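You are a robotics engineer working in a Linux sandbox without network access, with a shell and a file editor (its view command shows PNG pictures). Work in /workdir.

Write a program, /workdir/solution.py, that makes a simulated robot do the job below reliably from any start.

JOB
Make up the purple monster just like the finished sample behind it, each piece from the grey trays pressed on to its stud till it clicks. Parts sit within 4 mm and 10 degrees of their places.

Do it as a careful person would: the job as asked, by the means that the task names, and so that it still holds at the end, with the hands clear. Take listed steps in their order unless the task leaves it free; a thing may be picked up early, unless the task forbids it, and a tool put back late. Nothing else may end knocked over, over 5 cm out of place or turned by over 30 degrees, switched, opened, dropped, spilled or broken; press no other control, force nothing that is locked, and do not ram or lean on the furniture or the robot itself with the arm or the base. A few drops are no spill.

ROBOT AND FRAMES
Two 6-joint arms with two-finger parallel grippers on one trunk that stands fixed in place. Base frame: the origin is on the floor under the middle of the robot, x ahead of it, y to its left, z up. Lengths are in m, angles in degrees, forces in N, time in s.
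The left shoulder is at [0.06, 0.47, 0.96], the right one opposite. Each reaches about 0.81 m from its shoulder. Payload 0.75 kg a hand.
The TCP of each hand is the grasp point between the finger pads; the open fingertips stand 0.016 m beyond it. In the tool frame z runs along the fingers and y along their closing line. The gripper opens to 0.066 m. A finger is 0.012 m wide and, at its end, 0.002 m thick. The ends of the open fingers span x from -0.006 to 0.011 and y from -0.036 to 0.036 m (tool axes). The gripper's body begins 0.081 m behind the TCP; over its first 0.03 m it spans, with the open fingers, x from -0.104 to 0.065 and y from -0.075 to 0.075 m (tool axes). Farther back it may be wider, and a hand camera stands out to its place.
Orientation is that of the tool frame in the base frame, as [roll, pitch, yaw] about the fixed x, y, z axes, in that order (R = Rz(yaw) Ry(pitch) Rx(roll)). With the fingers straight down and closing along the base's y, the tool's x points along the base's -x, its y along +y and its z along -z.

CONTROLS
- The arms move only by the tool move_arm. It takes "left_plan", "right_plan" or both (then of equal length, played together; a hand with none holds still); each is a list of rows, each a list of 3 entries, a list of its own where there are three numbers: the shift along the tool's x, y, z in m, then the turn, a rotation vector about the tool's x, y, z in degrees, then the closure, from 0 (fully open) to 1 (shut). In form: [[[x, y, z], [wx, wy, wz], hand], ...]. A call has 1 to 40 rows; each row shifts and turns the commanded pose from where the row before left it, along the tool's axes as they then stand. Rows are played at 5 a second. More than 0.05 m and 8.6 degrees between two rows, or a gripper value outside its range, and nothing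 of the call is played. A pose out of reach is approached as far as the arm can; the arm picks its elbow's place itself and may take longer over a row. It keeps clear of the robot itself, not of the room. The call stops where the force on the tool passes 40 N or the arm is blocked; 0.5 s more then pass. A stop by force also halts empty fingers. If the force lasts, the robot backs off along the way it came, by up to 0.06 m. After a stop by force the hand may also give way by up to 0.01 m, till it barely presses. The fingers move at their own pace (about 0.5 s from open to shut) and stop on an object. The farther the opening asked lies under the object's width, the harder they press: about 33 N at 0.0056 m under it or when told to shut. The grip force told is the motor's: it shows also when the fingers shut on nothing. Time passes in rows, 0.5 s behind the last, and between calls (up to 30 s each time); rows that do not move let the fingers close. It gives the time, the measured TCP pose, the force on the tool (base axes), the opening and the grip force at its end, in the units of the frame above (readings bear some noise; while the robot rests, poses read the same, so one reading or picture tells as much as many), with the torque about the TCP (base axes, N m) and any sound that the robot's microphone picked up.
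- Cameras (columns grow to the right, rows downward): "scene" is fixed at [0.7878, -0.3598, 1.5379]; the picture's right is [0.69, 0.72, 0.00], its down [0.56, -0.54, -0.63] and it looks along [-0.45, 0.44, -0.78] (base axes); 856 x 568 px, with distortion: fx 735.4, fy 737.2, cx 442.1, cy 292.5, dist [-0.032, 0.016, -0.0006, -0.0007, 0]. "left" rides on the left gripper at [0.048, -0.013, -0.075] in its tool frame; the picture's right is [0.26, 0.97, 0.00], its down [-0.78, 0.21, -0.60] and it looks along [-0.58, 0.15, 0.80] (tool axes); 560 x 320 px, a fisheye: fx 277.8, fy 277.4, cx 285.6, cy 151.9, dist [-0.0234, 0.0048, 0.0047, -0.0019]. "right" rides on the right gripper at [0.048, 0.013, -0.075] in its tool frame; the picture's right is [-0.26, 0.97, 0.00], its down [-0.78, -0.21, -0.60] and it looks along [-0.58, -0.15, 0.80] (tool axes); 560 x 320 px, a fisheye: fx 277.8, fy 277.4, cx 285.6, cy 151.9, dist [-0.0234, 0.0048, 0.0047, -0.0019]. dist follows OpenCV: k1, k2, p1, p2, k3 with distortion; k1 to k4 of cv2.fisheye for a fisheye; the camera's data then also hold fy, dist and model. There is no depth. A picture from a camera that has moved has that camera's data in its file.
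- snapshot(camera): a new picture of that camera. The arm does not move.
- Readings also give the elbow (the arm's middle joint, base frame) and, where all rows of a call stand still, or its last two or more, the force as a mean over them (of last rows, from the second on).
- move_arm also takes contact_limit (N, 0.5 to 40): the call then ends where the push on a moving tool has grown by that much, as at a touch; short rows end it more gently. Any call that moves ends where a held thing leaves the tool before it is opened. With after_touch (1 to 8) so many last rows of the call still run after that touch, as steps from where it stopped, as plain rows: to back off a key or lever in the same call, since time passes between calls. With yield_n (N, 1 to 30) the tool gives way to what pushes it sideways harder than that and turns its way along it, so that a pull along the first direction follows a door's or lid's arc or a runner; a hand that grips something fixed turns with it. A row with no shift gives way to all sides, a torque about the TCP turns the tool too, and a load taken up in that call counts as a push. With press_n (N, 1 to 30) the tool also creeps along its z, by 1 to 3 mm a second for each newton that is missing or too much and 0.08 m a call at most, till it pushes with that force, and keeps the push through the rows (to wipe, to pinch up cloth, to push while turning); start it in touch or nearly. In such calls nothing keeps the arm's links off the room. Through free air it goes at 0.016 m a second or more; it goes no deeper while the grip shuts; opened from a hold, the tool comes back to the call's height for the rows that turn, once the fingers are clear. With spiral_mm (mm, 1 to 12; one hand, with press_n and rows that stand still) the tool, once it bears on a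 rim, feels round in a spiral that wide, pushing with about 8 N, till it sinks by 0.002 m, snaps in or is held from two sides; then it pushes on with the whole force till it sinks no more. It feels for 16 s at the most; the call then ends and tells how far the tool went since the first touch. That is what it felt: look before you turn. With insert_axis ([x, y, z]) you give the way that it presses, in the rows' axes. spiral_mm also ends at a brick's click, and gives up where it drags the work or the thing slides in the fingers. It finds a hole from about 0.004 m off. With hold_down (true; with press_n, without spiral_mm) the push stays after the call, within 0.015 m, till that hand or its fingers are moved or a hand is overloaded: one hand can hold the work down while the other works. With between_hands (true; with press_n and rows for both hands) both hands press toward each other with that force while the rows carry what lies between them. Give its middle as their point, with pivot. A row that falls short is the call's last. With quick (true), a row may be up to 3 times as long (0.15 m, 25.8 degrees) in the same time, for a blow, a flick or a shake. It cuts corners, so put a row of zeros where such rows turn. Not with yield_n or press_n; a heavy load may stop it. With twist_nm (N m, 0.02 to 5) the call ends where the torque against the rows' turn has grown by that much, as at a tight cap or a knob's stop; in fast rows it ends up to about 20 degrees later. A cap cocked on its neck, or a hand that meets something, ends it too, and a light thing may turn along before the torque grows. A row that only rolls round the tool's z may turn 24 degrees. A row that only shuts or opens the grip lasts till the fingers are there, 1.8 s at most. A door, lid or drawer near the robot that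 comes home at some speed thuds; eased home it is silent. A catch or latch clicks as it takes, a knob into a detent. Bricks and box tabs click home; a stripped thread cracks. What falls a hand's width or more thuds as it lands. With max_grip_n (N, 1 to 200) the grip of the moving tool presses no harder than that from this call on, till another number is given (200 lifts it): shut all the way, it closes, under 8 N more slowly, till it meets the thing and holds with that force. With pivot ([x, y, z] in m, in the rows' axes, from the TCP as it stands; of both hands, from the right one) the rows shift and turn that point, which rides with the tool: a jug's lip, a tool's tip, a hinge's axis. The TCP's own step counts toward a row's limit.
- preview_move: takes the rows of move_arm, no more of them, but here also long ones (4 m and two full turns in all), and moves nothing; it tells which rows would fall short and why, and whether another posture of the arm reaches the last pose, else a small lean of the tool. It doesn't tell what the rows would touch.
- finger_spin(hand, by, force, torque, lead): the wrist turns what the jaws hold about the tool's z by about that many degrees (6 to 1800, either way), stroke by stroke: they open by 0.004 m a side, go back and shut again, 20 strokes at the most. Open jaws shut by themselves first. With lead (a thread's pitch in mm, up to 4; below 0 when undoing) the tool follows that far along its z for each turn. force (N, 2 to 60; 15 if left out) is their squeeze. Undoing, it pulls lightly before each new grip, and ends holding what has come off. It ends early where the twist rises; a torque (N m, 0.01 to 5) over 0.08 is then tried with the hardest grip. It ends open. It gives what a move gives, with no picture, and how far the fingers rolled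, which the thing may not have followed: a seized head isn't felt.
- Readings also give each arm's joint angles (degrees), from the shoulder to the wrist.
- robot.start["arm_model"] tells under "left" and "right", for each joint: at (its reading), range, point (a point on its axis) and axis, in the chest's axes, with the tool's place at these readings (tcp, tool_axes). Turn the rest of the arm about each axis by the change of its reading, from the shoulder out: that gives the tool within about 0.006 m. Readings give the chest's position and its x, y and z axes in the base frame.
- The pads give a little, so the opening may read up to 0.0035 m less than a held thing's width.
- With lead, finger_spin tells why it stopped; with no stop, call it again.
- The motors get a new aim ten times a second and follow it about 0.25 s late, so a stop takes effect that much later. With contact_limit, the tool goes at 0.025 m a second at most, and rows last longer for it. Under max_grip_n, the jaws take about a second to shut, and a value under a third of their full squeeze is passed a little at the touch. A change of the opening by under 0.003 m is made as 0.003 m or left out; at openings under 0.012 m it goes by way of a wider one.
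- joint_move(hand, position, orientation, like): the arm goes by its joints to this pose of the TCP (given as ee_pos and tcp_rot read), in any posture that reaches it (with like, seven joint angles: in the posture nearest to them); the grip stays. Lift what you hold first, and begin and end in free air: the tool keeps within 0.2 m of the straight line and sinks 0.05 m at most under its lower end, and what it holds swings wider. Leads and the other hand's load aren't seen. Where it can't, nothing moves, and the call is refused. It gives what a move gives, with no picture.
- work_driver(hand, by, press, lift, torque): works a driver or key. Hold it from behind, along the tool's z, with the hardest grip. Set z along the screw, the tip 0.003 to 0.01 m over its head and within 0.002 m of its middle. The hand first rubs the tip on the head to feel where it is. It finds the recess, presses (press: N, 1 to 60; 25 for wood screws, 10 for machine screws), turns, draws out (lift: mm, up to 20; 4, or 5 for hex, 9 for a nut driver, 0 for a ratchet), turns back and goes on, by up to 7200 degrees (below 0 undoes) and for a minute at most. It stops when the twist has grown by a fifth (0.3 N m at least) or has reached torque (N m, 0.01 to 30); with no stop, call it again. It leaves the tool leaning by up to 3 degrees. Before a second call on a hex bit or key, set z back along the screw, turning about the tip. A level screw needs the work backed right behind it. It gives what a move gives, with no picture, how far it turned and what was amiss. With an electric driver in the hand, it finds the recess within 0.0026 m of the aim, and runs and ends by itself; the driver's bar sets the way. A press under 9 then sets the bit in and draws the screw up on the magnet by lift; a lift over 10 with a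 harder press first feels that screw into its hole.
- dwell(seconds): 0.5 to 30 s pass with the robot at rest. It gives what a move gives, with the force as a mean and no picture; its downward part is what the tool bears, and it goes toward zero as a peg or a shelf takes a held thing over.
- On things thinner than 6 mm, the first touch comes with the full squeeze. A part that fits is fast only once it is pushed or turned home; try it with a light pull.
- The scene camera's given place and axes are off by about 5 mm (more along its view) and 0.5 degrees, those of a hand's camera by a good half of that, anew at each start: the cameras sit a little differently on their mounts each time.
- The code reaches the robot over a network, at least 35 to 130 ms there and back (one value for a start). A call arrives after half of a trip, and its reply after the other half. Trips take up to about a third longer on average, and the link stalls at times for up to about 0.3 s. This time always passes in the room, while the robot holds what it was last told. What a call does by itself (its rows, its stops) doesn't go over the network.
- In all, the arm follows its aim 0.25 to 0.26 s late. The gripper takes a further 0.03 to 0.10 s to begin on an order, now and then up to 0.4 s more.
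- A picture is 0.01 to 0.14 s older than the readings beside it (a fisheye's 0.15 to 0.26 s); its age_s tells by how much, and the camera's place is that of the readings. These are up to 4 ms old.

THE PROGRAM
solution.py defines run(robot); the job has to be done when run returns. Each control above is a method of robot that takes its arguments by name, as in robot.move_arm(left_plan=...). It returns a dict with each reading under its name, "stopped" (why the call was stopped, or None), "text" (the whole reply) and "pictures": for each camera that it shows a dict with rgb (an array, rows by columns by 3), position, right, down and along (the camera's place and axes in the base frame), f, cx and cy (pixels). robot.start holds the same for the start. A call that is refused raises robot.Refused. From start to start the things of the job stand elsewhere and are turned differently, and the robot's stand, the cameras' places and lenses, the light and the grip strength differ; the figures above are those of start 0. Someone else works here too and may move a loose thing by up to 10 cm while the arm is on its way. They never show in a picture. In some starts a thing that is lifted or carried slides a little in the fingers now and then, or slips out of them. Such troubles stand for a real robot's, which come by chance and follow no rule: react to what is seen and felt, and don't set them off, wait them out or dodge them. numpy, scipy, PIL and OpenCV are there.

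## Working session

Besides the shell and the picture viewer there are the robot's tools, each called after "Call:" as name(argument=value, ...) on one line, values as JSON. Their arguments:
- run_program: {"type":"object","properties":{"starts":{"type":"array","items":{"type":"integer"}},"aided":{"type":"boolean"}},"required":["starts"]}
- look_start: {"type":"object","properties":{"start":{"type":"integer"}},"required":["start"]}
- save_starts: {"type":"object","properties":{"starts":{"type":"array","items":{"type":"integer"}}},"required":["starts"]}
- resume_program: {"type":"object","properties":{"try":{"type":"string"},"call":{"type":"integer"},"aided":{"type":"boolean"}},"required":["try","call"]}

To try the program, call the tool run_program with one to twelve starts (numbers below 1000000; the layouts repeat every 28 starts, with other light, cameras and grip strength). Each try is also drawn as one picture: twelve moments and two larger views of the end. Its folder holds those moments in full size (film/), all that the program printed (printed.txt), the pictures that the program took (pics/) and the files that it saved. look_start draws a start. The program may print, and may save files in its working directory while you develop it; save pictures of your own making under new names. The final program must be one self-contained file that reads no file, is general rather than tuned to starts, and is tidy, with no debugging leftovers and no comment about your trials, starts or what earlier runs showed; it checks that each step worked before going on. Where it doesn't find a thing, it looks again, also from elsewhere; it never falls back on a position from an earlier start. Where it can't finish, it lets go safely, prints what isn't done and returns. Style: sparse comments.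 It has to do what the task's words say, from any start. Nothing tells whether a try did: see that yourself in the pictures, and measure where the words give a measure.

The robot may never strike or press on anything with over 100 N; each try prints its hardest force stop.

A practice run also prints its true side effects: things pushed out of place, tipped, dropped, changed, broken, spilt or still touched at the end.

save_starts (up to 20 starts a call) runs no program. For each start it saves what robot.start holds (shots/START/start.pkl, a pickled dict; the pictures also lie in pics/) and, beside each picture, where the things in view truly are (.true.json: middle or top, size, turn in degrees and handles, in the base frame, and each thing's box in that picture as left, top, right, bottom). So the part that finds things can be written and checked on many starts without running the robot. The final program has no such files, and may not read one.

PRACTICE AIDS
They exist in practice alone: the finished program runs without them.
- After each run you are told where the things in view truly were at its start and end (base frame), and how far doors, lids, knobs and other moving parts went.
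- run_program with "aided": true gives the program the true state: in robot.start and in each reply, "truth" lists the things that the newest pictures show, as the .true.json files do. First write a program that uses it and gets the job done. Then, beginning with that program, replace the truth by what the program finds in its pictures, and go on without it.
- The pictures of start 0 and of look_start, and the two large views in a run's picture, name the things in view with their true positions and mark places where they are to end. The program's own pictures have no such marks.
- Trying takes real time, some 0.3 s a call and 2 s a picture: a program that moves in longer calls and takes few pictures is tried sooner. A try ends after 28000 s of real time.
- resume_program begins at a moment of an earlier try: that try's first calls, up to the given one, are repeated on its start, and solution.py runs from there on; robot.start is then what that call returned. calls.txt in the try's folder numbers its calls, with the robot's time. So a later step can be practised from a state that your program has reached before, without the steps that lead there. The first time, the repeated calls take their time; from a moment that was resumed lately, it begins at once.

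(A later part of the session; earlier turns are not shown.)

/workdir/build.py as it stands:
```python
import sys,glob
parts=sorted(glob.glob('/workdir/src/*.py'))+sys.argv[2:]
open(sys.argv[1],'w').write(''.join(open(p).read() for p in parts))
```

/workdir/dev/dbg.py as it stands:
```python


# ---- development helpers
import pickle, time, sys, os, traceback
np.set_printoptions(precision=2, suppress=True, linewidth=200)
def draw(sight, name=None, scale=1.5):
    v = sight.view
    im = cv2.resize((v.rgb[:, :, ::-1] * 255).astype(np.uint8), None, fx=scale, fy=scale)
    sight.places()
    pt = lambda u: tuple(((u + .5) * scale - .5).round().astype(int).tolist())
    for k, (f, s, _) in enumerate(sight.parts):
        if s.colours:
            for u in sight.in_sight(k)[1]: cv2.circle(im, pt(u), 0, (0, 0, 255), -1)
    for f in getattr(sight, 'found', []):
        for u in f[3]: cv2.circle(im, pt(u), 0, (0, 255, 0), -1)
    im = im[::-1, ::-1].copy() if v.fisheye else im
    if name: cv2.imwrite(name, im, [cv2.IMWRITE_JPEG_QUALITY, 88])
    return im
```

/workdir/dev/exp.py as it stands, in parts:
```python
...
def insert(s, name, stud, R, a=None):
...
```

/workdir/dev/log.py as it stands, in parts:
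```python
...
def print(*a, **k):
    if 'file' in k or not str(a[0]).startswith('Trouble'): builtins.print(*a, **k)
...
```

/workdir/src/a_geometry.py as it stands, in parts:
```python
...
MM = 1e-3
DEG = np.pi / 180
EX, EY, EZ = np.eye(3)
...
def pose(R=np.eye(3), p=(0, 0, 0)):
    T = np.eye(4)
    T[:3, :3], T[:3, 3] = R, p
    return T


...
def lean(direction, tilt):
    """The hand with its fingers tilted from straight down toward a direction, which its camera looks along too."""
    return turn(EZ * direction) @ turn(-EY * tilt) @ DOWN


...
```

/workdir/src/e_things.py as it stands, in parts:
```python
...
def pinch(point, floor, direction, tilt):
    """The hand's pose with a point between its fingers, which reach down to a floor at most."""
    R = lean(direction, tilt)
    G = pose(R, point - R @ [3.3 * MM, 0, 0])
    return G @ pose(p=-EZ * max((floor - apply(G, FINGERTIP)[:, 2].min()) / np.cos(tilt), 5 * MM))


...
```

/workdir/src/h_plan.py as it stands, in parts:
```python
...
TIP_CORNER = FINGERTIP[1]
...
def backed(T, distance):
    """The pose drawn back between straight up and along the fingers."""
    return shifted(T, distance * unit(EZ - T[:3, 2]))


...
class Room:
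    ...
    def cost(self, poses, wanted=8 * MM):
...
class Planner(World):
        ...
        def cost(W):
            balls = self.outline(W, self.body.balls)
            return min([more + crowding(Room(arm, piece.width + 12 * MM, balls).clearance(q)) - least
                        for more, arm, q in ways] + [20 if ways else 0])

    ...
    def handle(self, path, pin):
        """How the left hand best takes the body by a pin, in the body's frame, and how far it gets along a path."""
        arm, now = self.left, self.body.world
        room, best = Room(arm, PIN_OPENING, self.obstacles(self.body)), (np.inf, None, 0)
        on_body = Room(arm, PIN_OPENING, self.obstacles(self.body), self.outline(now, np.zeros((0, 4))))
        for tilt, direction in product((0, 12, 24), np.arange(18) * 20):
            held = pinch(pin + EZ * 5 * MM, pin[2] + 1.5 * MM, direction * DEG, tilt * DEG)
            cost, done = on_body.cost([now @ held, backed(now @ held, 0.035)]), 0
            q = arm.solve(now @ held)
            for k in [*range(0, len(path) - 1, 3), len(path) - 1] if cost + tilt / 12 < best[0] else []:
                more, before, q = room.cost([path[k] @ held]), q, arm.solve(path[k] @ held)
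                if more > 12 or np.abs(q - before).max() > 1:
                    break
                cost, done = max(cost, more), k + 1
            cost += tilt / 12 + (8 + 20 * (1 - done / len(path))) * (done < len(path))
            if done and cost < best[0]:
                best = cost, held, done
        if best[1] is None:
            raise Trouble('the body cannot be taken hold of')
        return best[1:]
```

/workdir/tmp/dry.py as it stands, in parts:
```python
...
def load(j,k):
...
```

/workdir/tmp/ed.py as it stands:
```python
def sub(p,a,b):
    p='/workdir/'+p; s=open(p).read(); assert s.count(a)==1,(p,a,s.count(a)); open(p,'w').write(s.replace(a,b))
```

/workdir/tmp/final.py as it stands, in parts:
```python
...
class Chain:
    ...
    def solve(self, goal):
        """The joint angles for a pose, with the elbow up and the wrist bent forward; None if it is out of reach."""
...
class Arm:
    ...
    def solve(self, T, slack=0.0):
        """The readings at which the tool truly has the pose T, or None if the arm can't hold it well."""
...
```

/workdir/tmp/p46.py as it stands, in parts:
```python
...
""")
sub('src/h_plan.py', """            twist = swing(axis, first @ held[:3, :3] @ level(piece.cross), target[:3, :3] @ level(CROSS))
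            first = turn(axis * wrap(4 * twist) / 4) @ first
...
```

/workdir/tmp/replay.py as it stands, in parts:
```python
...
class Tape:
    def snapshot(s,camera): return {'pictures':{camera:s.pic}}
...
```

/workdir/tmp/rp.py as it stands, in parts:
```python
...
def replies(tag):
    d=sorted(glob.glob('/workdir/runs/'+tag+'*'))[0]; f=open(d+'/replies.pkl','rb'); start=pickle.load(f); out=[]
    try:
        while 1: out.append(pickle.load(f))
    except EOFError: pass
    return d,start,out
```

View /workdir/tmp/z.png

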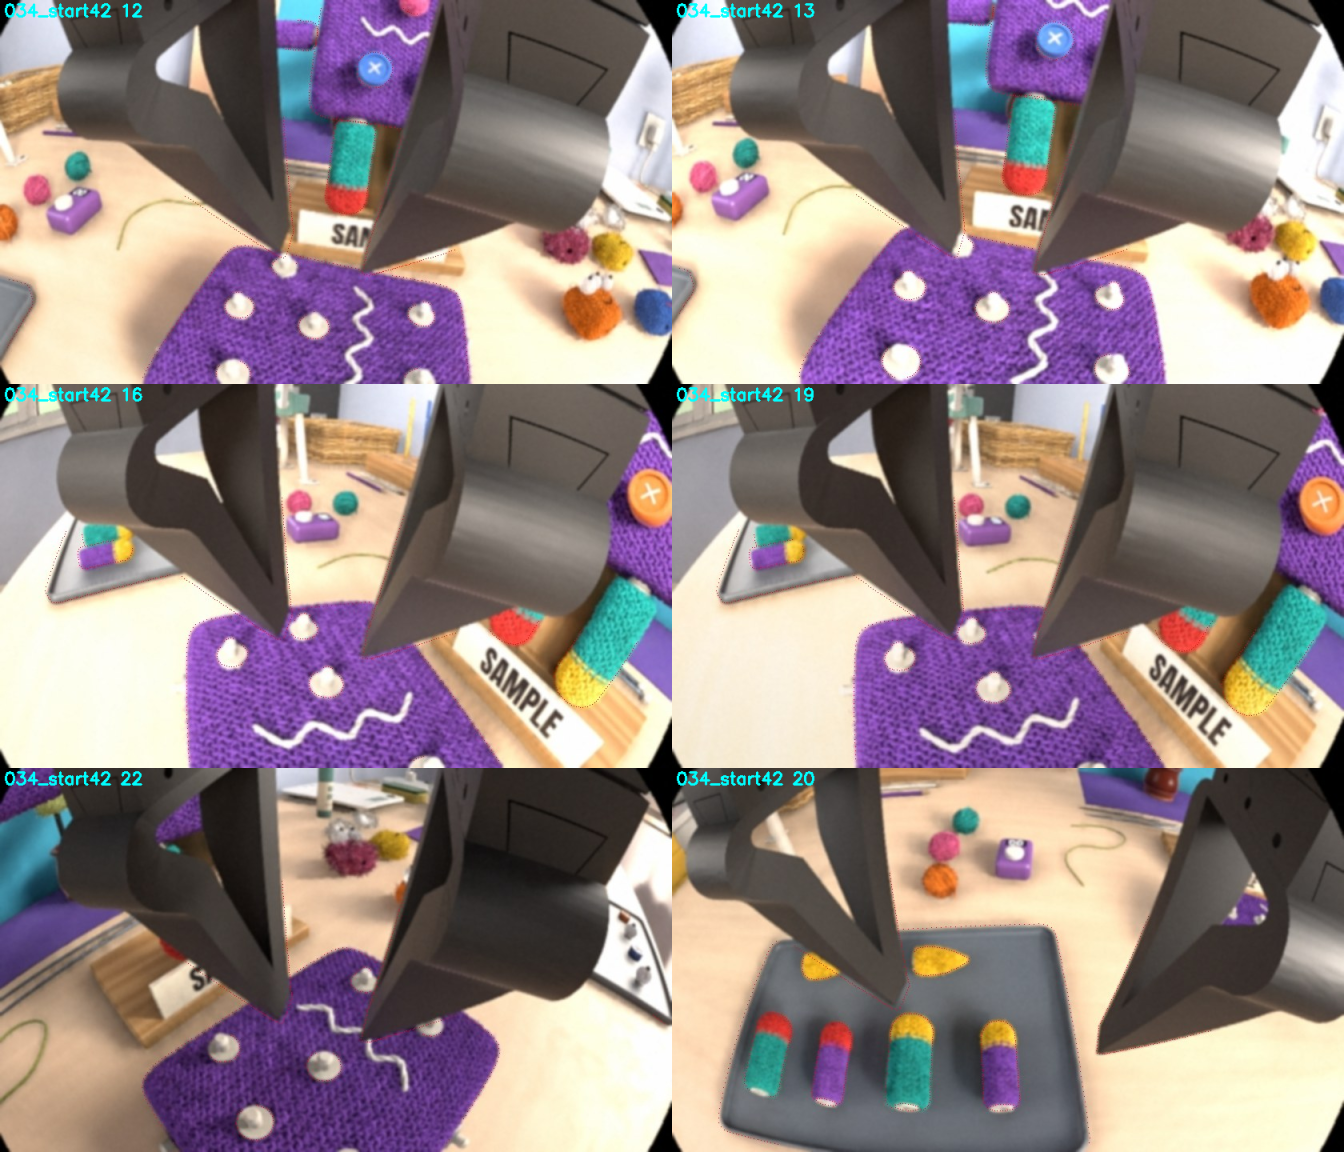

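```bash
cd /workdir && cat src/e_things.py; grep -n "FINGERTIP\|^FINGERS\|^HOUSING" -A3 src/a_geometry.py src/b_vision.py | head -60
```

```text
# ---------------------------------------------------------------- things

def piece_spheres(kind):
    z, r = np.array(PROFILES[kind]).T * MM
    along = np.linspace(min(r.max(), z[-1] / 2), max(z[-1] - 0.8 * r.max(), z[-1] / 2), int(z[-1] / 0.009))
    return spheres(np.outer(along, EZ), np.minimum(np.interp(along, z, r) + 1 * MM, r.max()))


def body_spheres(radius):
    pins = [apply(stud_pose(name), EZ * 4 * MM) for name in DESIGN]
    grid = corners(np.linspace(-38, 38, 5), np.linspace(-52, 52, 6), [21])
    return np.r_[spheres(grid, radius * MM), spheres(pins, 4 * MM)]


def headings(count, span=2 * np.pi):
    return [turn(EZ * a) for a in np.arange(count) * span / count]


def pinch(point, floor, direction, tilt):
    """The hand's pose with a point between its fingers, which reach down to a floor at most."""
    R = lean(direction, tilt)
    G = pose(R, point - R @ [3.3 * MM, 0, 0])
    return G @ pose(p=-EZ * max((floor - apply(G, FINGERTIP)[:, 2].min()) / np.cos(tilt), 5 * MM))


class Thing(Frame):
    """Something on the table: solids to see it by, and spheres to keep clear of."""
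    cell, enough, mark_weight = 3 * MM, 0.6, 0.35

    def __init__(self, belief, name, solids, balls, anchor):
        super().__init__(belief, pose(), np.zeros(6))
        self.name, self.solids, self.balls, self.anchor = name, solids, balls, np.array(anchor, float)
        self.pattern = solids
        self.tokens = solids[:1] + [solid for solid in solids if solid.colours == ('black',)]
        self.known, self.lost = False, True
        self.false_places = []

    @property
    def missing(self):
        return self.lost or (isinstance(self.parent, Thing) and self.parent.lost)

    @property
    def middle(self):
        return apply(self.world, self.anchor)

    def sight_range(self, lens):
        """How far off the thing is still seen well from a lens."""
        return 0.55

    def refuted_by(self, shares):
        return max(shares) < 0.25

    def height(self, R):
        """How high the anchor is over the ground when the thing is turned by R."""
        return self.anchor[2]

    def tumble(self):
        """Allows for the thing lying in any way that it can."""

    def doubt(self, degrees, mm):
        """Allows for the thing having slid."""
        self.loosen(spread(degrees * EZ, mm * (EX + EY)))

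    def found_at(self, T):
        self.put(T, spread(10 * EZ, 30 * (EX + EY)))
        self.known, self.lost = True, False


class Body(Thing):
    mark_weight, enough = 0.7, 0.75

    def __init__(self, belief):
        studs = {name: stud_solids(name) for name in DESIGN}
        super().__init__(belief, 'body', sum(studs.values(), [CUSHION]), body_spheres(22), EZ * 44 * MM)
        self.core = body_spheres(15)
        self.spots = {name: solids[0] for name, solids in studs.items() if solids[0].facing[2]}
        self.pattern = [CUSHION, *self.spots.values()]
        self.postures = headings(60)

    def refuted_by(self, shares):
        return min(shares) < 0.25 and max(shares) < 0.7

    def take_on(self, piece):
        """The piece is on its stud now; on the face it shows in the stud's place."""
        piece.put(piece.stud, spread(1, 0.5), self)
        piece.lost = False
        if piece.on_top:
            self.spots[piece.place] = turned(PROFILES[piece.kind], ['not purple'], piece.stud, facing=EZ)
            self.pattern = [CUSHION, *self.spots.values()]


class Tray(Thing):
    cell, enough = 5 * MM, 0.45
    HALF = np.array([0.13, 0.09])

    def __init__(self, belief):
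        rim = np.r_[corners(np.linspace(-126, 126, 32), (-86, 86), [6]),
                    corners((-126, 126), np.linspace(-80, 80, 21), [6])]
        super().__init__(belief, 'tray', [tray_solid()], spheres(rim, 4.5 * MM), EZ * 8 * MM)
        self.postures = headings(45, np.pi)

    def sight_range(self, lens):
        return 0.55 if lens[2] > TABLE_Z + 0.2 else 0

    def beyond(self, X):
        """How far points lie outside the tray's outline, seen from above."""
        over = np.abs(apply(inverse(self.world), X)[..., :2]) - self.HALF
        return norm(np.maximum(over, 0)) + np.minimum(over.max(-1), 0)


class Sample(Thing):
    """The finished monster on its stand; x points away from its face."""
    MONSTER = pose(turn(-EZ * 90 * DEG) @ turn(EX * 70.8 * DEG), [0.020, 0, 0.1625])
    enough = 0.3

    def __init__(self, belief):
        either = {'arm': ('purple', 'red', 'yellow'), 'leg': ('teal', 'red', 'yellow'), 'button': ('blue', 'orange')}
        solids, legs, balls = [], [], [moved(self.MONSTER, body_spheres(22))]
        for name, (kind, colours, _, _) in DESIGN.items():
            T = self.MONSTER @ stud_pose(name)
            solids.append(piece_solid(kind, either.get(kind, colours), T))
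            legs += limb_halves(kind, either[kind], T) if kind == 'leg' else []
            balls.append(moved(T, piece_spheres(kind)))
        balls = np.concatenate(balls) + [0, 0, 0, 8 * MM]
        stand = np.r_[corners(np.linspace(-42, 42, 6), np.linspace(-58, 58, 8), [10]),
                      corners([25], [0], range(30, 150, 20))]
        trunk = Solid(apply(self.MONSTER, CUSHION.points), ['purple'], apply(self.MONSTER, cushion(24, 9)), noise=2.0)
        super().__init__(belief, 'sample', [trunk] + solids, np.r_[balls, spheres(stand, 16 * MM)],
                         (legs[0].centre + legs[2].centre) / 2)
        self.pattern = legs
        self.postures = [turn(EZ * a * DEG) for a in range(-45, 46, 15)]

    def sight_range(self, lens):
        return 0.75


class Piece(Thing):
    """A loose piece; its origin is the mouth of its socket and z its axis."""
    cell = 1.5 * MM
    GRIPS = {'leg': 22, 'arm': 22, 'horn': 12, 'ear': 12, 'big eye': 11.5, 'small eye': 10.5, 'nose': 8.5, 'button': 8}

    def __init__(self, belief, name):
        self.kind, self.colours, _, axis = DESIGN[name]
        z, r = np.array(PROFILES[self.kind]).T * MM
        super().__init__(belief, name, [piece_solid(self.kind, self.colours)] + piece_marks(self.kind),
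                         piece_spheres(self.kind), EZ * z[-1] / 2)
        if self.kind in CUFFS:
            self.pattern = limb_halves(self.kind, self.colours) + self.solids[1:]
        self.skin = revolve(PROFILES[self.kind], 32)
        self.on_top, self.width = bool(axis[2]), 2 * r.max()
        self.grip_point = EZ * self.GRIPS[self.kind] * MM
        self.place = name
        self.postures = [np.eye(3)] if self.on_top else self.tilted(90, 24)
        self.tumbled = self.studied = self.strayed = False
        self.stopovers, self.cross = [], None

    @property
    def fixed(self):
        return isinstance(self.parent, Body)

    @property
    def stud(self):
        return stud_pose(self.place)

    @property
    def ambiguous(self):
        """Whether it may be lying otherwise than single pictures suggest."""
        return not self.studied and (self.kind == 'ear' or self.tumbled and self.kind not in CUFFS)

    @staticmethod
    def tilted(degrees, count):
        return [R @ turn(EY * degrees * DEG) for R in headings(count)]

    def tumble(self):
        self.tumbled, self.studied = True, False
        self.postures = [R for tilt in RESTING_TILTS[self.kind] for R in self.tilted(tilt, 24 if tilt % 180 else 1)]

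    def drop(self):
        self.hang_on(None)
        self.T = shifted(self.T, EZ * (TRAY_Z + self.width / 2 - self.middle[2]))
        self.tumble()
        self.lost = True

    def sight_range(self, lens):
        return min(0.45, 0.15 + 0.9 * (lens[2] - TABLE_Z))

    def height(self, R):
        return ((self.anchor - self.skin) @ R[2]).max()

    def resting(self, R, ground):
        """The piece's pose when it lies on a point of the ground, turned by R."""
        return pose(R, ground + EZ * self.height(R) - R @ self.anchor)

    def doubt(self, degrees, mm):
        if isinstance(self.parent, Arm):
            self.loosen(spread(2 * degrees * EY, mm * (0.6 * EX + EZ)))
        elif not self.fixed:
            super().doubt(degrees, mm)

    def found_at(self, T):
        tilt = 5 if self.tumbled else 0.7 if self.on_top else 1.5
        self.put(T, spread(np.array([tilt, tilt, 12]), np.array([15, 15, 3 if self.tumbled else 0.6])))
        self.known, self.lost, self.studied, self.cross = True, False, False, None

    def turned_to(self, R):
        return pose(R, self.middle - R @ self.anchor)

    def twist(self, R, S):
        """The least turn about a stud at S that sets the piece's cross right, if it has one and is turned by R."""
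        if self.cross is None:
            return 0.0
        return wrap(4 * swing(S[:3, 2], R @ level(self.cross), S[:3, :3] @ level(CROSS))) / 4

    def grasp(self, T, direction, tilt, skew=0.0, lift=0.0):
        """The hand's pose on the piece at T; unless skewed or lifted, it reaches to the ground, across the axis."""
        if abs(T[2, 2]) < 0.97:
            direction += wrap(2 * (heading(T[:3, 2]) - direction)) / 2 + skew
        return pinch(apply(T, self.grip_point), apply(T, self.skin)[:, 2].min() + 2.5 * MM + lift, direction, tilt)

    def makeshifts(self):
        """Skews and lifts of the hand for a piece that is hemmed in."""
        skews = (30, -30, 60, -60, 90) if self.anchor[2] < 0.015 and self.kind != 'button' else (15, -15)
        return [(0, 4.5 * MM)] + [(skew * DEG, 0) for skew in skews]
src/a_geometry.py:280:FINGERTIP = corners((-2, 7.85), [0], [16.9])
src/a_geometry.py:281:FINGERS = {side: finger_solids(side) for side in (-1, 1)}
src/a_geometry.py:282:HOUSING = [Solid(corners((-30, 30), (-75, 75), (-78, -135))),
src/a_geometry.py-283-           Solid(np.r_[corners((-104, 65), (-40, 40), [-72]), corners((-150, 65), (-40, 40), (-110, -170))]),
src/a_geometry.py-284-           Solid(corners((-45, 45), (-45, 45), (-130, -260)))]
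```

```bash
cd /workdir && for d in runs/0{25,26,27,28,29,30,31,32,33,34}_start*; do [ -f $d/log.txt ] && awk -v d=$d '/ handle /{getline; h=$0} /take_hold left body/{t=h; on=1; n=NR} on&&/TROUBLE/&&NR<n+12{print d, t, $0; on=0} on&&/look .* left/&&NR>n+8{on=0}' $d/log.txt; done | cut -c1-200; echo; cat runs/0{25,26,27,28,29,30,31,32,33,34}_start*/log.txt 2>/dev/null | grep -A1 " handle " | grep -o " t[0-9]*> [0-9]*\]" | awk '{print $1}' | sort | uniq -c
```

```text
runs/027_start42   26    -> [<-3 6 65 h-0 t24> 22] 0.2s   37    TROUBLE the fingers missed the body
runs/028_start40   22    -> [<2 8 63 h60 t0> 14] 0.2s   25    TROUBLE the body is not where it was
runs/030_start35   24    -> [<-2 8 63 h120 t0> 18] 0.2s   35   TROUBLE the left arm stopped: stopped in row 11 (left hand): the held thing left the tool; the commanded pose is now the measured one
runs/030_start35   43    -> [<2 8 63 h60 t0> 12] 0.2s   45    TROUBLE the body is not where it was
runs/030_start42   26    -> [<-3 6 65 h-0 t24> 22] 0.2s   37    TROUBLE the fingers missed the body
runs/030_start42   42    -> [<-2 3 65 h60 t24> 21] 0.2s   52    TROUBLE the fingers missed the body
runs/034_start42   26    -> [<-3 6 65 h-0 t24> 22] 0.2s   38    TROUBLE the fingers missed the body
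runs/034_start42   43    -> [<-2 3 65 h60 t24> 21] 0.2s   53    TROUBLE the fingers missed the body
runs/034_start42   58    -> [<-2 3 65 h60 t24> 21] 0.2s   66    TROUBLE the fingers missed the body
runs/034_start42   71    -> [<0 5 65 h-60 t12> 22] 0.2s   81   TROUBLE the left arm does not reach

    134 t0>
      1 t12>
      8 t24>
```

```bash
cd /workdir && grep -n "def stud_solids" -A14 src/a_geometry.py; grep -n "def finger_solids" -A22 src/a_geometry.py; cat > solution.py <<'E'
import cv2
def run(robot):
    def shot(n):
        robot.dwell(seconds=0.5)
        cv2.imwrite('x%d.png' % n, robot.snapshot(camera='left')['pictures']['left']['rgb'][::-1, ::-1, ::-1])
        cv2.imwrite('s%d.png' % n, robot.snapshot(camera='scene')['pictures']['scene']['rgb'][:, :, ::-1])
    shot(0)
    for n, c in enumerate((0.82, 1.0), 1):
        r = robot.move_arm(left_plan=[[[0, 0, 0], [0, 0, 0], c]] * 3)
        print(r['left_grip_width'], r['left_ee_pos'], r['left_grasp_force'])
        shot(n)
E
```

```text
240:def stud_solids(name):
241-    T = stud_pose(name)
242-    return [turned(profile, ['not purple'], T, noise=0.4, facing=T[:3, 2])
243-            for profile in ([(-1.2, 6.7), (0, 6.4)], [(0, 2.77), (5.9, 2.77), (7.2, 1.57)])]
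244-
245-
246-def piece_solid(kind, colours, T=np.eye(4)):
247-    return turned(PROFILES[kind], colours, T, noise=0.8 if kind in PUPILS else 0.5)
248-
249-
250-def limb_halves(kind, colours, T=np.eye(4)):
251-    profile = PROFILES[kind]
252-    cuff = [(CUFFS[kind], np.interp(CUFFS[kind], *np.array(profile).T))]
253-    return [turned([p for p in profile if p < cuff[0]] + cuff, colours[:1], T),
254-            turned(cuff + [p for p in profile if p > cuff[0]], colours[1:], T)]
266:def finger_solids(side):
267-    """One finger with its carriage, measured from the middle of its pad's face."""
268-    blade = np.r_[corners((-2, 7.85), (.1, 2.4), [16.9]), corners((-23.7, 20.7), (6, 27.8), [-45])]
269-    carriage = corners((-28, 22), (4, 50), (-42, -85))
270-    return [Solid(blade * [1, side, 1], ['dark'], noise=0.4), Solid(carriage * [1, side, 1])]
271-
272-
273-def tray_solid():
274-    bend = [np.sign(level(a)) * [118, 78, 0] + 12 * level(a) for a in (np.arange(24) + 0.5) * 15 * DEG]
275-    return Solid(np.r_[np.array(bend) + 10 * EZ, np.array(bend) * [0.985, 0.98, 1]] * MM, ['grey'], noise=2.0)
276-
277-
278-CUSHION = Solid(cushion(64, 21), ['purple'], cushion(24, 9), noise=1.0, fuzz=0.55 * MM)
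279-COLLAR = revolve([RING, (RING[0] + 1.5, RING[1])], 24)
280-FINGERTIP = corners((-2, 7.85), [0], [16.9])
281-FINGERS = {side: finger_solids(side) for side in (-1, 1)}
282-HOUSING = [Solid(corners((-30, 30), (-75, 75), (-78, -135))),
283-           Solid(np.r_[corners((-104, 65), (-40, 40), [-72]), corners((-150, 65), (-40, 40), (-110, -170))]),
284-           Solid(corners((-45, 45), (-45, 45), (-130, -260)))]
```

Call:
resume_program(try="034_start42", call=51)

```text
start 42: the program ran to its end; ended at 129 s after 11 calls; force stops 0; side effects: monster body is still touched; picture: runs/035_start42/film.png
truly, at the start (base frame, m): monster body middle [0.585, 0.194, 0.771], turned -5.0 degrees; monster big eye middle [0.473, -0.251, 0.766], turned -88.0 degrees; monster nose middle [0.471, -0.196, 0.762], turned -88.0 degrees; monster small eye middle [0.387, -0.084, 0.765], turned -88.0 degrees; monster belly button middle [0.389, -0.139, 0.76], turned -88.0 degrees; monster horn middle [0.512, 0.57, 0.765], turned 96.0 degrees; monster ear middle [0.467, -0.081, 0.766], turned -88.0 degrees; monster yellow-handed arm middle [0.454, 0.424, 0.764], turned -80.0 degrees; monster red-footed leg middle [0.428, 0.587, 0.767], turned -80.0 degrees; monster small eye middle [0.391, -0.194, 0.765], turned -88.0 degrees; monster belly button middle [0.393, -0.249, 0.76], turned -88.0 degrees; monster horn middle [0.528, 0.476, 0.765], turned 96.0 degrees; monster ear middle [0.469, -0.141, 0.766], turned -88.0 degrees; monster red-handed arm middle [0.436, 0.532, 0.764], turned -80.0 degrees; monster yellow-footed leg middle [0.447, 0.478, 0.767], turned -80.0 degrees; face tray middle [0.43, -0.167, 0.755], turned -88.0 degrees
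truly, at the end (base frame, m): monster body middle [0.584, 0.195, 0.771], turned -5.0 degrees; monster big eye middle [0.473, -0.251, 0.766], turned -88.0 degrees; monster nose middle [0.471, -0.196, 0.762], turned -88.0 degrees; monster small eye middle [0.387, -0.084, 0.765], turned -88.0 degrees; monster belly button middle [0.389, -0.139, 0.76], turned -88.0 degrees; monster horn middle [0.512, 0.57, 0.765], turned 96.0 degrees; monster ear middle [0.467, -0.081, 0.766], turned -88.0 degrees; monster yellow-handed arm middle [0.454, 0.424, 0.764], turned -80.0 degrees; monster red-footed leg middle [0.428, 0.587, 0.767], turned -80.0 degrees; monster small eye middle [0.391, -0.194, 0.765], turned -88.0 degrees; monster belly button middle [0.393, -0.249, 0.76], turned -88.0 degrees; monster horn middle [0.528, 0.476, 0.765], turned 96.0 degrees; monster ear middle [0.469, -0.141, 0.766], turned -88.0 degrees; monster red-handed arm middle [0.436, 0.532, 0.764], turned -80.0 degrees; monster yellow-footed leg middle [0.447, 0.478, 0.767], turned -80.0 degrees; finished sample middle [0.73, 0.17, 0.887], turned -90.0 degrees
truly, parts that move: knitting mill crank turns from 0 (shut) to 360 (open) degrees: 0 at the start, 0 to 0 on the way, 0 at the end
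0.0116 [0.5793, 0.195, 0.8124] 0.1
0.0048 [0.5793, 0.1951, 0.8124] 25.1
```

```bash
cd /workdir && python - <<'E'
import cv2,numpy as np
d='runs/035_start42/'
ims=[cv2.resize(cv2.imread(d+'x%d.png'%n)[110:290,170:380],None,fx=2.4,fy=2.4,interpolation=cv2.INTER_CUBIC) for n in range(3)]
cv2.imwrite('tmp/z.png',np.hstack(ims))
E
```

```text
(no output)
```

View /workdir/tmp/z.png

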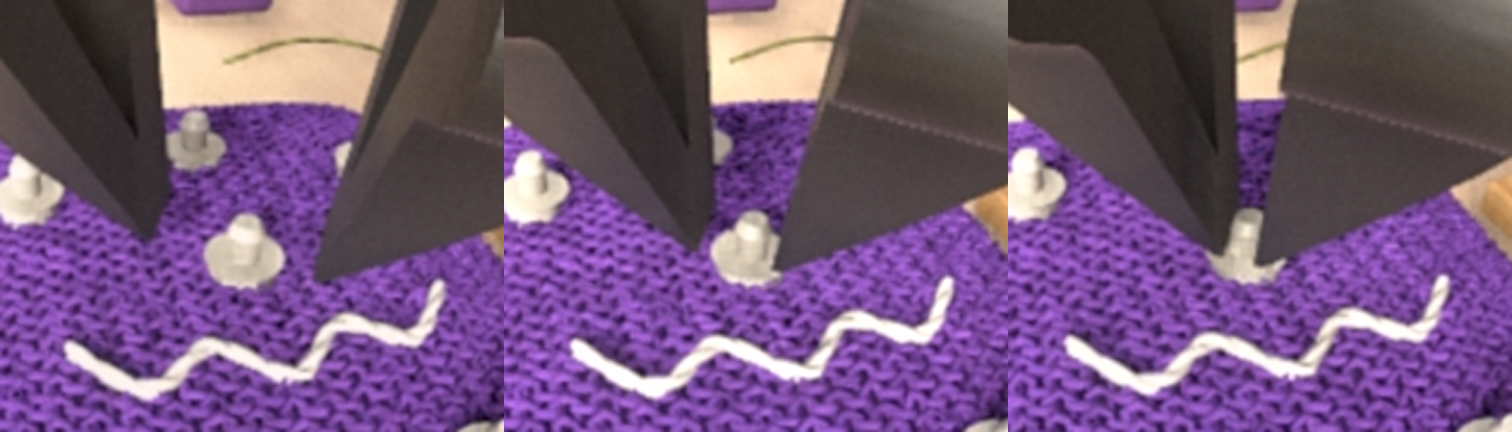

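```bash
cd /workdir && cat > solution.py <<'E'
def run(robot):
    print(robot.start.get('left_ee_pos'), robot.start['time_s'])
    for c in (1.0, 0.62, 0.82, 1.0, 0.62, 1.0, 0.62, 0.82, 1.0):
        r = robot.move_arm(left_plan=[[[0, 0, 0], [0, 0, 0], c]] * 3)
        print(c, r['left_grip_width'], r['left_ee_pos'], r['left_grasp_force'])
E
```

```text
(no output)
```

Call:
resume_program(try="034_start42", call=51)

```text
start 42: the program ran to its end; ended at 135 s after 9 calls; force stops 0; side effects: none; picture: runs/036_start42/film.png
truly, at the start (base frame, m): monster body middle [0.585, 0.194, 0.771], turned -5.0 degrees; monster big eye middle [0.473, -0.251, 0.766], turned -88.0 degrees; monster nose middle [0.471, -0.196, 0.762], turned -88.0 degrees; monster small eye middle [0.387, -0.084, 0.765], turned -88.0 degrees; monster belly button middle [0.389, -0.139, 0.76], turned -88.0 degrees; monster horn middle [0.512, 0.57, 0.765], turned 96.0 degrees; monster ear middle [0.467, -0.081, 0.766], turned -88.0 degrees; monster yellow-handed arm middle [0.454, 0.424, 0.764], turned -80.0 degrees; monster red-footed leg middle [0.428, 0.587, 0.767], turned -80.0 degrees; monster small eye middle [0.391, -0.194, 0.765], turned -88.0 degrees; monster belly button middle [0.393, -0.249, 0.76], turned -88.0 degrees; monster horn middle [0.528, 0.476, 0.765], turned 96.0 degrees; monster ear middle [0.469, -0.141, 0.766], turned -88.0 degrees; monster red-handed arm middle [0.436, 0.532, 0.764], turned -80.0 degrees; monster yellow-footed leg middle [0.447, 0.478, 0.767], turned -80.0 degrees; face tray middle [0.43, -0.167, 0.755], turned -88.0 degrees
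truly, at the end (base frame, m): monster body middle [0.585, 0.197, 0.771], turned -4.0 degrees; monster big eye middle [0.473, -0.251, 0.766], turned -88.0 degrees; monster nose middle [0.471, -0.196, 0.762], turned -88.0 degrees; monster small eye middle [0.387, -0.084, 0.765], turned -88.0 degrees; monster belly button middle [0.389, -0.139, 0.76], turned -88.0 degrees; monster horn middle [0.512, 0.57, 0.765], turned 96.0 degrees; monster ear middle [0.467, -0.081, 0.766], turned -88.0 degrees; monster yellow-handed arm middle [0.454, 0.424, 0.764], turned -80.0 degrees; monster red-footed leg middle [0.428, 0.587, 0.767], turned -80.0 degrees; monster small eye middle [0.391, -0.194, 0.765], turned -88.0 degrees; monster belly button middle [0.393, -0.249, 0.76], turned -88.0 degrees; monster horn middle [0.528, 0.476, 0.765], turned 96.0 degrees; monster ear middle [0.469, -0.141, 0.766], turned -88.0 degrees; monster red-handed arm middle [0.436, 0.532, 0.764], turned -80.0 degrees; monster yellow-footed leg middle [0.447, 0.478, 0.767], turned -80.0 degrees; finished sample middle [0.73, 0.17, 0.887], turned -90.0 degrees
[0.5796, 0.1944, 0.8135] 123.0
1.0 0.0 [0.5793, 0.1932, 0.814] 20.0
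0.62 0.025 [0.5794, 0.194, 0.8138] 0.1
0.82 0.012 [0.5792, 0.1943, 0.8131] 0.1
1.0 0.0 [0.5796, 0.1941, 0.8139] 18.9
0.62 0.025 [0.5792, 0.1942, 0.8126] 0.0
1.0 0.0 [0.5795, 0.1942, 0.8137] 19.7
0.62 0.025 [0.5792, 0.1944, 0.8129] 0.2
0.82 0.012 [0.5789, 0.1947, 0.8129] 0.1
1.0 0.0 [0.5792, 0.1946, 0.8136] 19.9
```

```bash
cd /workdir && sed -n 335,375p runs/034_start42/log.txt | cut -c1-200; python - <<'E'
import pickle
f=open('runs/034_start42/replies.pkl','rb')
R=[]
try:
    while 1: R.append(pickle.load(f))
except EOFError: pass
for k in range(77,84):
    r=R[k][-1]
    print(k,r.get('time_s'),r.get('left_ee_pos'),r.get('left_tcp_rot'),r.get('left_grip_width'),r.get('left_joint angles'))
E
```

```text
 328     locate second small eye 0.37 [403.91 -45.35 763.95] [0. 0. 1.]
 328   look 81 left <418 3 834 h-53 t1> tool 0.2 0.1 body 0.4 -0.0 0.3s
 328     compare [0. 1. 0.] 446 by 5
 330     locate second small eye 0.35 [414.39 -21.39 763.95] [0. 0. 1.]
 330   look 82 left <416 1 828 h67 t0> tool 0.4 0.1 body 0.1 -0.1 0.4s
 330     compare [0. 1. 0.] 447 by 65
 330     found: second ear 1.00 [0.98 0.54]
 330   studied [417.47   2.32 760.99] [ 0.03  1.   -0.06]
 330  present second ear
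 330   station [second ear]
 330  route second ear
 330   -> [left [4.69 0 0 0] False] 1.1s
 330  pick left second ear [4.69 0 0 0]
 330   take_hold left second ear  0.0452 [0.021 0.027]
 332      weak: blue button 0.45 [0.46]
 332      weak: blue button 0.45 [0.46]; first small eye 0.51 [0.]
 332      LOST ['first small eye']
 332    look 83 left <419 -3 829 h-91 t0> tool 0.2 0.1 body 0.2 0.1 0.5s
 334      weak: second ear 0.00 [0.]
 334      LOST ['second ear']
 334      locate first small eye 0.47 [ 372.43 -220.56  763.95] [0. 0. 1.]
 334      locate second small eye 0.51 [394.89 -51.44 763.95] [0. 0. 1.]
 334    look 84 left <418 -2 794 h-91 t0> tool 0.2 0.1 body 0.2 -0.0 0.7s
 334    TROUBLE the second ear is not where it was
 334 recover
 337 advance second ear True
 337  find second ear
 339     locate first small eye 0.56 [ 388.91 -195.2   763.95] [0. 0. 1.]
 339     locate second small eye 0.55 [361.91   7.08 763.95] [0. 0. 1.]
 339   look 85 left <385 1 909 h-8 t0> tool 0.3 0.2 body 0.3 0.0 0.6s
 341     locate first small eye 0.40 [ 496.87 -303.22  763.95] [0. 0. 1.]
 341   look 86 left <447 -4 892 h0 t20> tool 0.4 0.1 body 0.2 -0.0 0.5s
 343   look 87 left <441 89 908 h3 t0> tool 0.5 0.2 body 0.1 -0.1 0.5s
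 345     locate second ear 0.78 [352.92 -13.07 766.6 ] [-0.71  0.71  0.  ]
 345     found: second ear 0.98 [1.]
 345     locate first small eye 0.59 [385.98 -85.53 763.95] [0. 0. 1.]
 345     locate second small eye 0.56 [386.01 -85.75 763.95] [0. 0. 1.]
 345   look 88 left <329 95 908 h-6 t0> tool 0.4 0.1 body 0.2 -0.0 0.7s
 345  study second ear
 348     locate first small eye 0.45 [ 391.77 -155.97  763.95] [0. 0. 1.]
 348     locate second small eye 0.87 [384.34 -84.23 763.95] [0. 0. 1.]
77 177.0 [0.5878, 0.1998, 0.8207] [-178.9, 15.9, 117.3] 0.0252 [23.5, 49.8, 0.0, 58.7, 12.5, 60.4, -44.6]
78 178.4 [0.5867, 0.2, 0.8207] [-178.7, 15.6, 117.1] 0.0048 [23.5, 49.8, 0.0, 58.7, 12.5, 60.8, -44.7]
79 184.0 [0.4774, 0.0642, 0.8248] [175.9, 13.4, 14.6] 0.0048 [39.7, 64.4, 0.0, 28.8, 13.2, 91.2, -125.5]
80 185.4 [0.4777, 0.0639, 0.8268] [176.0, 13.5, 14.5] 0.0048 [39.7, 64.8, 0.0, 27.9, 13.2, 92.0, -125.4]
81 186.8 [0.4778, 0.064, 0.8269] [176.0, 13.4, 14.5] 0.0148 [39.7, 64.7, 0.0, 27.9, 13.2, 92.0, -125.4]
82 187.7 [0.4778, 0.064, 0.827] [176.0, 13.4, 14.5] 0.0148 [39.7, 64.7, 0.0, 27.9, 13.2, 91.9, -125.4]
83 188.7 [0.4778, 0.064, 0.8271] [176.0, 13.4, 14.5] 0.0148 [39.7, 64.7, 0.0, 27.9, 13.2, 91.9, -125.4]
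```

```bash
cd /workdir && cat src/g_world.py
```

```text
# ---------------------------------------------------------------- world

BODY_TOP = 0.0428
FACE_PINS = np.array([stud for _, _, stud, axis in DESIGN.values() if axis[2]]) * MM
# The front of the deck that the arms stand on, with room for a hand that is aimed deeper than it goes.
DECK = np.r_[spheres(corners([160], range(-640, 641, 20), (775, 805, 835)), 0.022),
             spheres(corners((100, 30), range(-640, 641, 40), [815]), 0.045)]


class World:
    """What the robot knows of the table, kept up to date by the hands' cameras."""

    def __init__(self, robot):
        self.belief = Belief()
        self.arms = self.left, self.right = [Arm(robot, self.belief, side) for side in ('left', 'right')]
        self.left.other, self.right.other = self.right, self.left
        self.body, self.sample = Body(self.belief), Sample(self.belief)
        self.trays = [Tray(self.belief), Tray(self.belief)]
        self.pieces = [Piece(self.belief, name) for name in DESIGN]
        self.things = [self.body, self.sample] + self.trays + self.pieces
        self.field, self.backdrop = None, np.zeros((0, 4))
        self.seen = set()

    def fence(self):
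        """The table is known to be there, and free of other things, between the trays and the body."""
        outline = np.concatenate([apply(thing.world, thing.solids[0].points) for thing in self.trays + [self.body]])
        ring = outline[ConvexHull(outline[:, :2]).vertices] * [1, 1, 0]
        self.field = Solid(np.r_[ring, ring + 2 * EZ])
        X = corners(range(0, 900, 3), range(-700, 900, 25), [1000 * TABLE_Z]).reshape(300, -1, 3)
        inside = self.field.outside(X) < 0
        far = np.where(inside, X[..., 0], 0).max(0)
        edge = np.c_[maximum_filter1d(far, 5), X[0, :, 1:]][far > 0]
        rows = (0.055, 0.025, 0.025), (0.11, 0.025, 0.045), (0.27, 0.1, 0.1)
        self.backdrop = np.concatenate([spheres(edge + [back, 0, up], radius) for back, up, radius in rows])

    def unfence(self, piece, room):
        """Where a piece lies, there is some room around it."""
        self.backdrop = self.backdrop[norm(self.backdrop[:, :3] - piece.middle) > self.backdrop[:, 3] + room]

    def ground(self, X):
        on_tray = np.any([tray.beyond(X) < 0 for tray in self.trays if tray.known], 0)
        return np.where(on_tray, TRAY_Z, TABLE_Z)

    def obstacles(self, *without):
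        """Spheres of all that stands on the table, but for these things and what they bear."""
        things = [t for t in self.things if t.known and t not in without and t.parent not in self.arms + list(without)]
        return np.concatenate([DECK, self.backdrop] + [moved(thing.world, thing.balls) for thing in things])

    def sight(self, arm, view):
        parts = [(thing, solid, pose()) for thing in self.things if not thing.missing for solid in thing.solids]
        parts += [(hand, solid, pose(p=offset)) for hand in self.arms for solid, offset in hand_parts(hand.width)]
        return Sight(view, arm.camera, parts + [(arm.other, solid, pose()) for solid in HOUSING])

    def unload(self, arm):
        """Notes that what a hand holds stays where it is from now on."""
        thing, arm.load = arm.load, None
        if thing is self.body:
            W = thing.world
            thing.put(pose(turn(EZ * heading(W[:3, 0])), [*W[:2, 3], TABLE_Z]), spread(6 * EZ, 3 * (EX + EY)))
        elif thing and arm.clicked:
            self.body.take_on(thing)
        elif thing:
            thing.hang_on(None)
            thing.loosen(spread(2, 1))

    def check_load(self, arm):
        piece = arm.load
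        if isinstance(piece, Piece) and arm.width < piece.width - 6 * MM:
            piece.drop()
            arm.load = None
            for twin in self.pieces:
                if twin.colours == piece.colours and not twin.fixed:
                    twin.tumble()
            raise Trouble(f'the {piece.name} slipped out')

    def look(self, arm, *needed):
        """Takes a picture and goes by it; the needed things have to be about where they were."""
        self.check_load(arm)
        view = arm.look()
        self.sight(arm, view).refine([arm])
        before = [thing.world for thing in needed]
        for thing in self.things:
            thing.doubt(0.15, 0.2)
        self.settle(arm, view, self.things)
        for thing in self.things:
            if thing.known and thing.lost:
                self.spot(arm, view, thing, thing.middle, 0.13)
        for piece in self.pieces:
            if piece.kind == 'button' and not piece.missing:
                cross = self.sight(arm, view).stitches(piece)
                piece.cross = piece.cross if cross is None else cross
        for thing, T in zip(needed, before):
            if thing.missing or np.any(np.greater(apart(T, thing.world), (0.02, 25 * DEG))):
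                raise Trouble(f'the {thing.name} is not where it was')
        return view

    def mistaken(self, thing):
        """Whether a loose piece seems to be just where another piece or a pin of the face is."""
        if thing.parent or not isinstance(thing, Piece):
            return False
        others = [(p.middle, p.width) for p in self.pieces if p is not thing and not p.missing]
        others += [(X + 4 * MM * EZ, 0.013) for X in apply(self.body.world, FACE_PINS) if not self.body.lost]
        return any(norm(X - thing.middle) < 0.3 * (width + thing.width) for X, width in others)

    def settle(self, arm, view, things):
        """Fits these things to a picture; loose ones that it does not show where they should be are lost."""
        sight, lens = self.sight(arm, view), arm.camera.world[:3, 3]
        things = [t for t in things if not t.missing and norm(t.middle - lens) < t.sight_range(lens)]
        saved = self.belief.save()
        scores = {thing: sight.capture(thing) for thing in things}
        sight.refine([arm] + [t for t in things if scores[t] is not None or t.parent or t is self.body])
        shares = {thing: sight.agreement(thing) for thing in things}
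        self.seen = {thing for thing in things if shares[thing] and max(shares[thing]) > 0.4}
        wrong = [t for t in things if (shares[t] and t.refuted_by(shares[t])) or self.mistaken(t)]
        if wrong:
            self.belief.restore(saved)
            for thing in wrong:
                thing.lost = not thing.parent
                thing.false_places.append(thing.middle)
            self.settle(arm, view, [thing for thing in things if thing not in wrong])

    def spot(self, arm, view, thing, centre, reach):
        """Searches a picture for a missing thing around a point; tells whether it was found."""
        def unlikely(X):
            cost = 0.5 * norm((X - centre)[..., :2]) * thing.known
            if isinstance(thing, Piece):
                cost += (self.ground(X) < TRAY_Z) * (0.05 if self.field else 9)
                cost += (self.field.outside(X) > 0.02) * (0.12 if thing.strayed else 9) if self.field else 0
            return cost + sum(0.06 * (norm((X - p)[..., :2]) < 0.012) for p in thing.false_places[-4:])

        def off_body(X):
            X = apply(inverse(self.body.world), X)[..., :2]
            at_pin = norm(X[..., None, :] - FACE_PINS[:, :2]).min(-1) < 0.011
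            return 0.15 + 9.0 * (at_pin | np.any(np.abs(X) > [0.055, 0.07], -1))

        sight, lens = self.sight(arm, view), arm.camera.world[:3, 3]
        if norm((centre - lens)[:2]) > thing.sight_range(lens) + reach - 0.1:
            return False
        levels, finds = [(TRAY_Z if isinstance(thing, Piece) else TABLE_Z, unlikely)], []
        if isinstance(thing, Piece) and thing.tumbled and not self.body.missing:
            levels.append((TABLE_Z + BODY_TOP, off_body))
        for floor, penalty in levels:
            point = sight.locate(thing, np.r_[centre[:2], floor + thing.height(thing.postures[0])], reach, penalty)[2]
            score, R, point = sight.locate(thing, point, 6 * thing.cell, penalty)
            if score > thing.enough:
                height = (self.ground(point) if floor == TRAY_Z else floor) + thing.height(R)
                point = lens + (point - lens) * (height - lens[2]) / (point[2] - lens[2])
                finds.append((score, pose(R, point - R @ thing.anchor)))
        for _, T in sorted(finds, key=first_item, reverse=True):
            saved = self.belief.save()
            thing.found_at(T)
            self.settle(arm, view, [thing])
            if thing in self.seen:
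                return True
            self.belief.restore(saved)
        return False

    def read_sample(self, arm, view):
        """Gives pieces that differ only in colour the places that they have on the sample."""
        def shows(place, piece):
            tip = apply(Sample.MONSTER @ stud_pose(place), 1.7 * piece.anchor)
            point = apply(inverse(arm.camera.world) @ self.sample.world, tip)
            return sample(view.mask(piece.colours[-1]), view.project(point) + NEARBY).mean()

        for a, b in combinations(self.pieces, 2):
            if a.kind == b.kind and a.colours != b.colours:
                if shows(a.place, b) + shows(b.place, a) > shows(a.place, a) + shows(b.place, b) + 0.4:
                    a.place, b.place = b.place, a.place

    def misfit(self, piece):
        """Where a piece's socket is in the frame of its stud."""
        return (inverse(self.body.world @ piece.stud) @ piece.world)[:3, 3]
```

```bash
cd /workdir && cp -r src old/src9 && cd tmp && python - <<'E'
import os; os.chdir('/workdir')
import sys; sys.path.insert(0,'tmp')
from ed import sub
sub('src/h_plan.py', """            held = pinch(pin + EZ * 5 * MM, pin[2] + 1.5 * MM, direction * DEG, tilt * DEG)
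""", """            R, tip = lean(direction * DEG, tilt * DEG), TIP_CORNER - EX * (4.5 - tilt / 8) * MM
            held = pose(R, pin + 1.5 * MM * EZ - R @ tip)
""")
sub('src/h_plan.py', """                more, before, q = room.cost([path[k] @ held]), q, arm.solve(path[k] @ held)
                if more > 12 or np.abs(q - before).max() > 1:
""", """                T = path[k] @ held
                more, before, q = room.cost([T]), q, arm.solve(T)
                if more > 12 or np.abs(q - before).max() > 1 or arm.solve(backed(T, 0.045)) is None:
""")
E
cd /workdir && diff -r src old/src9; cat tmp/ed.py; sed -n 1,30p tmp/dry2.py; nproc
```

```text
diff -r src/h_plan.py old/src9/h_plan.py
367,368c367
<             R, tip = lean(direction * DEG, tilt * DEG), TIP_CORNER - EX * (4.5 - tilt / 8) * MM
<             held = pose(R, pin + 1.5 * MM * EZ - R @ tip)
---
>             held = pinch(pin + EZ * 5 * MM, pin[2] + 1.5 * MM, direction * DEG, tilt * DEG)
372,374c371,372
<                 T = path[k] @ held
<                 more, before, q = room.cost([T]), q, arm.solve(T)
<                 if more > 12 or np.abs(q - before).max() > 1 or arm.solve(backed(T, 0.045)) is None:
---
>                 more, before, q = room.cost([path[k] @ held]), q, arm.solve(path[k] @ held)
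>                 if more > 12 or np.abs(q - before).max() > 1:
def sub(p,a,b):
    p='/workdir/'+p; s=open(p).read(); assert s.count(a)==1,(p,a,s.count(a)); open(p,'w').write(s.replace(a,b))
from dry import *
import io,contextlib,collections
def mover(j,rng,times):
    _adv=Job.advance; n=[0]
    def adv(s,p,again):
        n[0]+=1
        if n[0] in times:
            t=s.body if rng.random()<.5 else p
            for _ in range(200):
                a=rng.random()*6.3; d=level(a)*rng.uniform(.04,.1); W=t.world; c=t.middle
                T=pose(p=c+d)@pose(turn(EZ*rng.normal()*20*DEG))@pose(p=-c)@W
                balls=s.outline(T,t.balls) if t is s.body else moved(T,t.balls)
                if gap_between(balls,s.obstacles(t))>2*MM and (t is not s.body or all(tr.beyond(T[:3,3])>.06 for tr in s.trays)) and s.field.outside(c+d)<.03:
                    if t is not s.body: T=t.resting(T[:3,:3],np.r_[(c+d)[:2],s.ground(c+d)])
                    t.T=T; log('MOVED',t.name,show(T)); break
        return _adv(s,p,again)
    j.advance=lambda p,a:adv(j,p,a)
for seed in map(int,sys.argv[1:]):
    k=seed%28; rng=np.random.default_rng(seed)
    Dev.f=open(f'/workdir/tmp/dry{seed}.txt','w'); Dev.calls=0; t0=time.time(); j=Job(Fake(k)); load(j,k); j.survey=lambda:None; j.inspect=lambda:[]
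    if seed>=28: mover(j,rng,set(rng.integers(1,18,3)))
    with contextlib.redirect_stdout(io.StringIO()): j.work()
    Dev.f.flush(); L=open(f'/workdir/tmp/dry{seed}.txt').read()
    print(seed,[p.name for p in j.pieces if not p.fixed] or '','d%d r%d %.0fs'%(L.count('handle'),L.count('set_down'),time.time()-t0),dict(collections.Counter(l.split(None,1)[1].strip()[8:60] for l in L.splitlines() if 'TROUBLE' in l or 'Traceback' in l)) or '',flush=True)
2
```

```bash
cd /workdir && python build.py solution.py dev/dbg.py dev/log.py && head -12 tmp/dry.py | cut -c1-200 && cd tmp && (export OMP_NUM_THREADS=1 OPENBLAS_NUM_THREADS=1; timeout 570 python dry2.py 14 0 1 2 3 4 5 6 7 8 9 10 11 12 > dA.txt 2>&1 & timeout 570 python dry2.py 13 15 16 17 18 19 20 21 22 23 24 25 26 27 > dB.txt 2>&1; wait); cat dA.txt dB.txt
```

```text
import sys,os,pickle
os.environ['OMP_NUM_THREADS']=os.environ['OPENBLAS_NUM_THREADS']='1'
src=''.join(open(p).read() for p in sorted(__import__('glob').glob('/workdir/src/*.py'))+['/workdir/dev/dbg.py','/workdir/dev/log.py'])
open('/workdir/tmp/drylib%d.py'%os.getpid(),'w').write(src); exec(compile(src,'/workdir/tmp/drylib%d.py'%os.getpid(),'exec'))
class Fake:
    def __init__(s,k): s.start=pickle.load(open(f'/workdir/shots/{k}/start.pkl','rb'))
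def follow(s,path,opening=None):
    s.q=s.aim=path[-1]; s.parked=False; Dev.calls+=1
    if opening is not None: s.width=opening
def play(s,aims,opening=None,still=0):
    Dev.calls+=1
    if opening==0:
14  d4 r5 52s 
0  d4 r5 41s 
1  d6 r3 28s 
2  d4 r3 44s 
3  d4 r1 33s 
4  d4 r4 44s 
5  d6 r3 46s 
6  d4 r4 46s 
7  d4 r5 33s 
8  d4 r4 50s 
9  d4 r4 33s 
10  d4 r3 38s 
11  d4 r8 37s 
12  d8 r5 35s 
13  d4 r1 24s 
15  d4 r4 36s 
16  d5 r0 23s 
17  d5 r6 43s 
18  d4 r0 25s 
19  d5 r2 30s 
20  d5 r4 51s 
21  d4 r4 43s 
22  d5 r5 45s 
23  d4 r2 32s 
24  d4 r4 37s 
25  d4 r8 46s 
26  d4 r5 37s 
27  d4 r3 35s 
```

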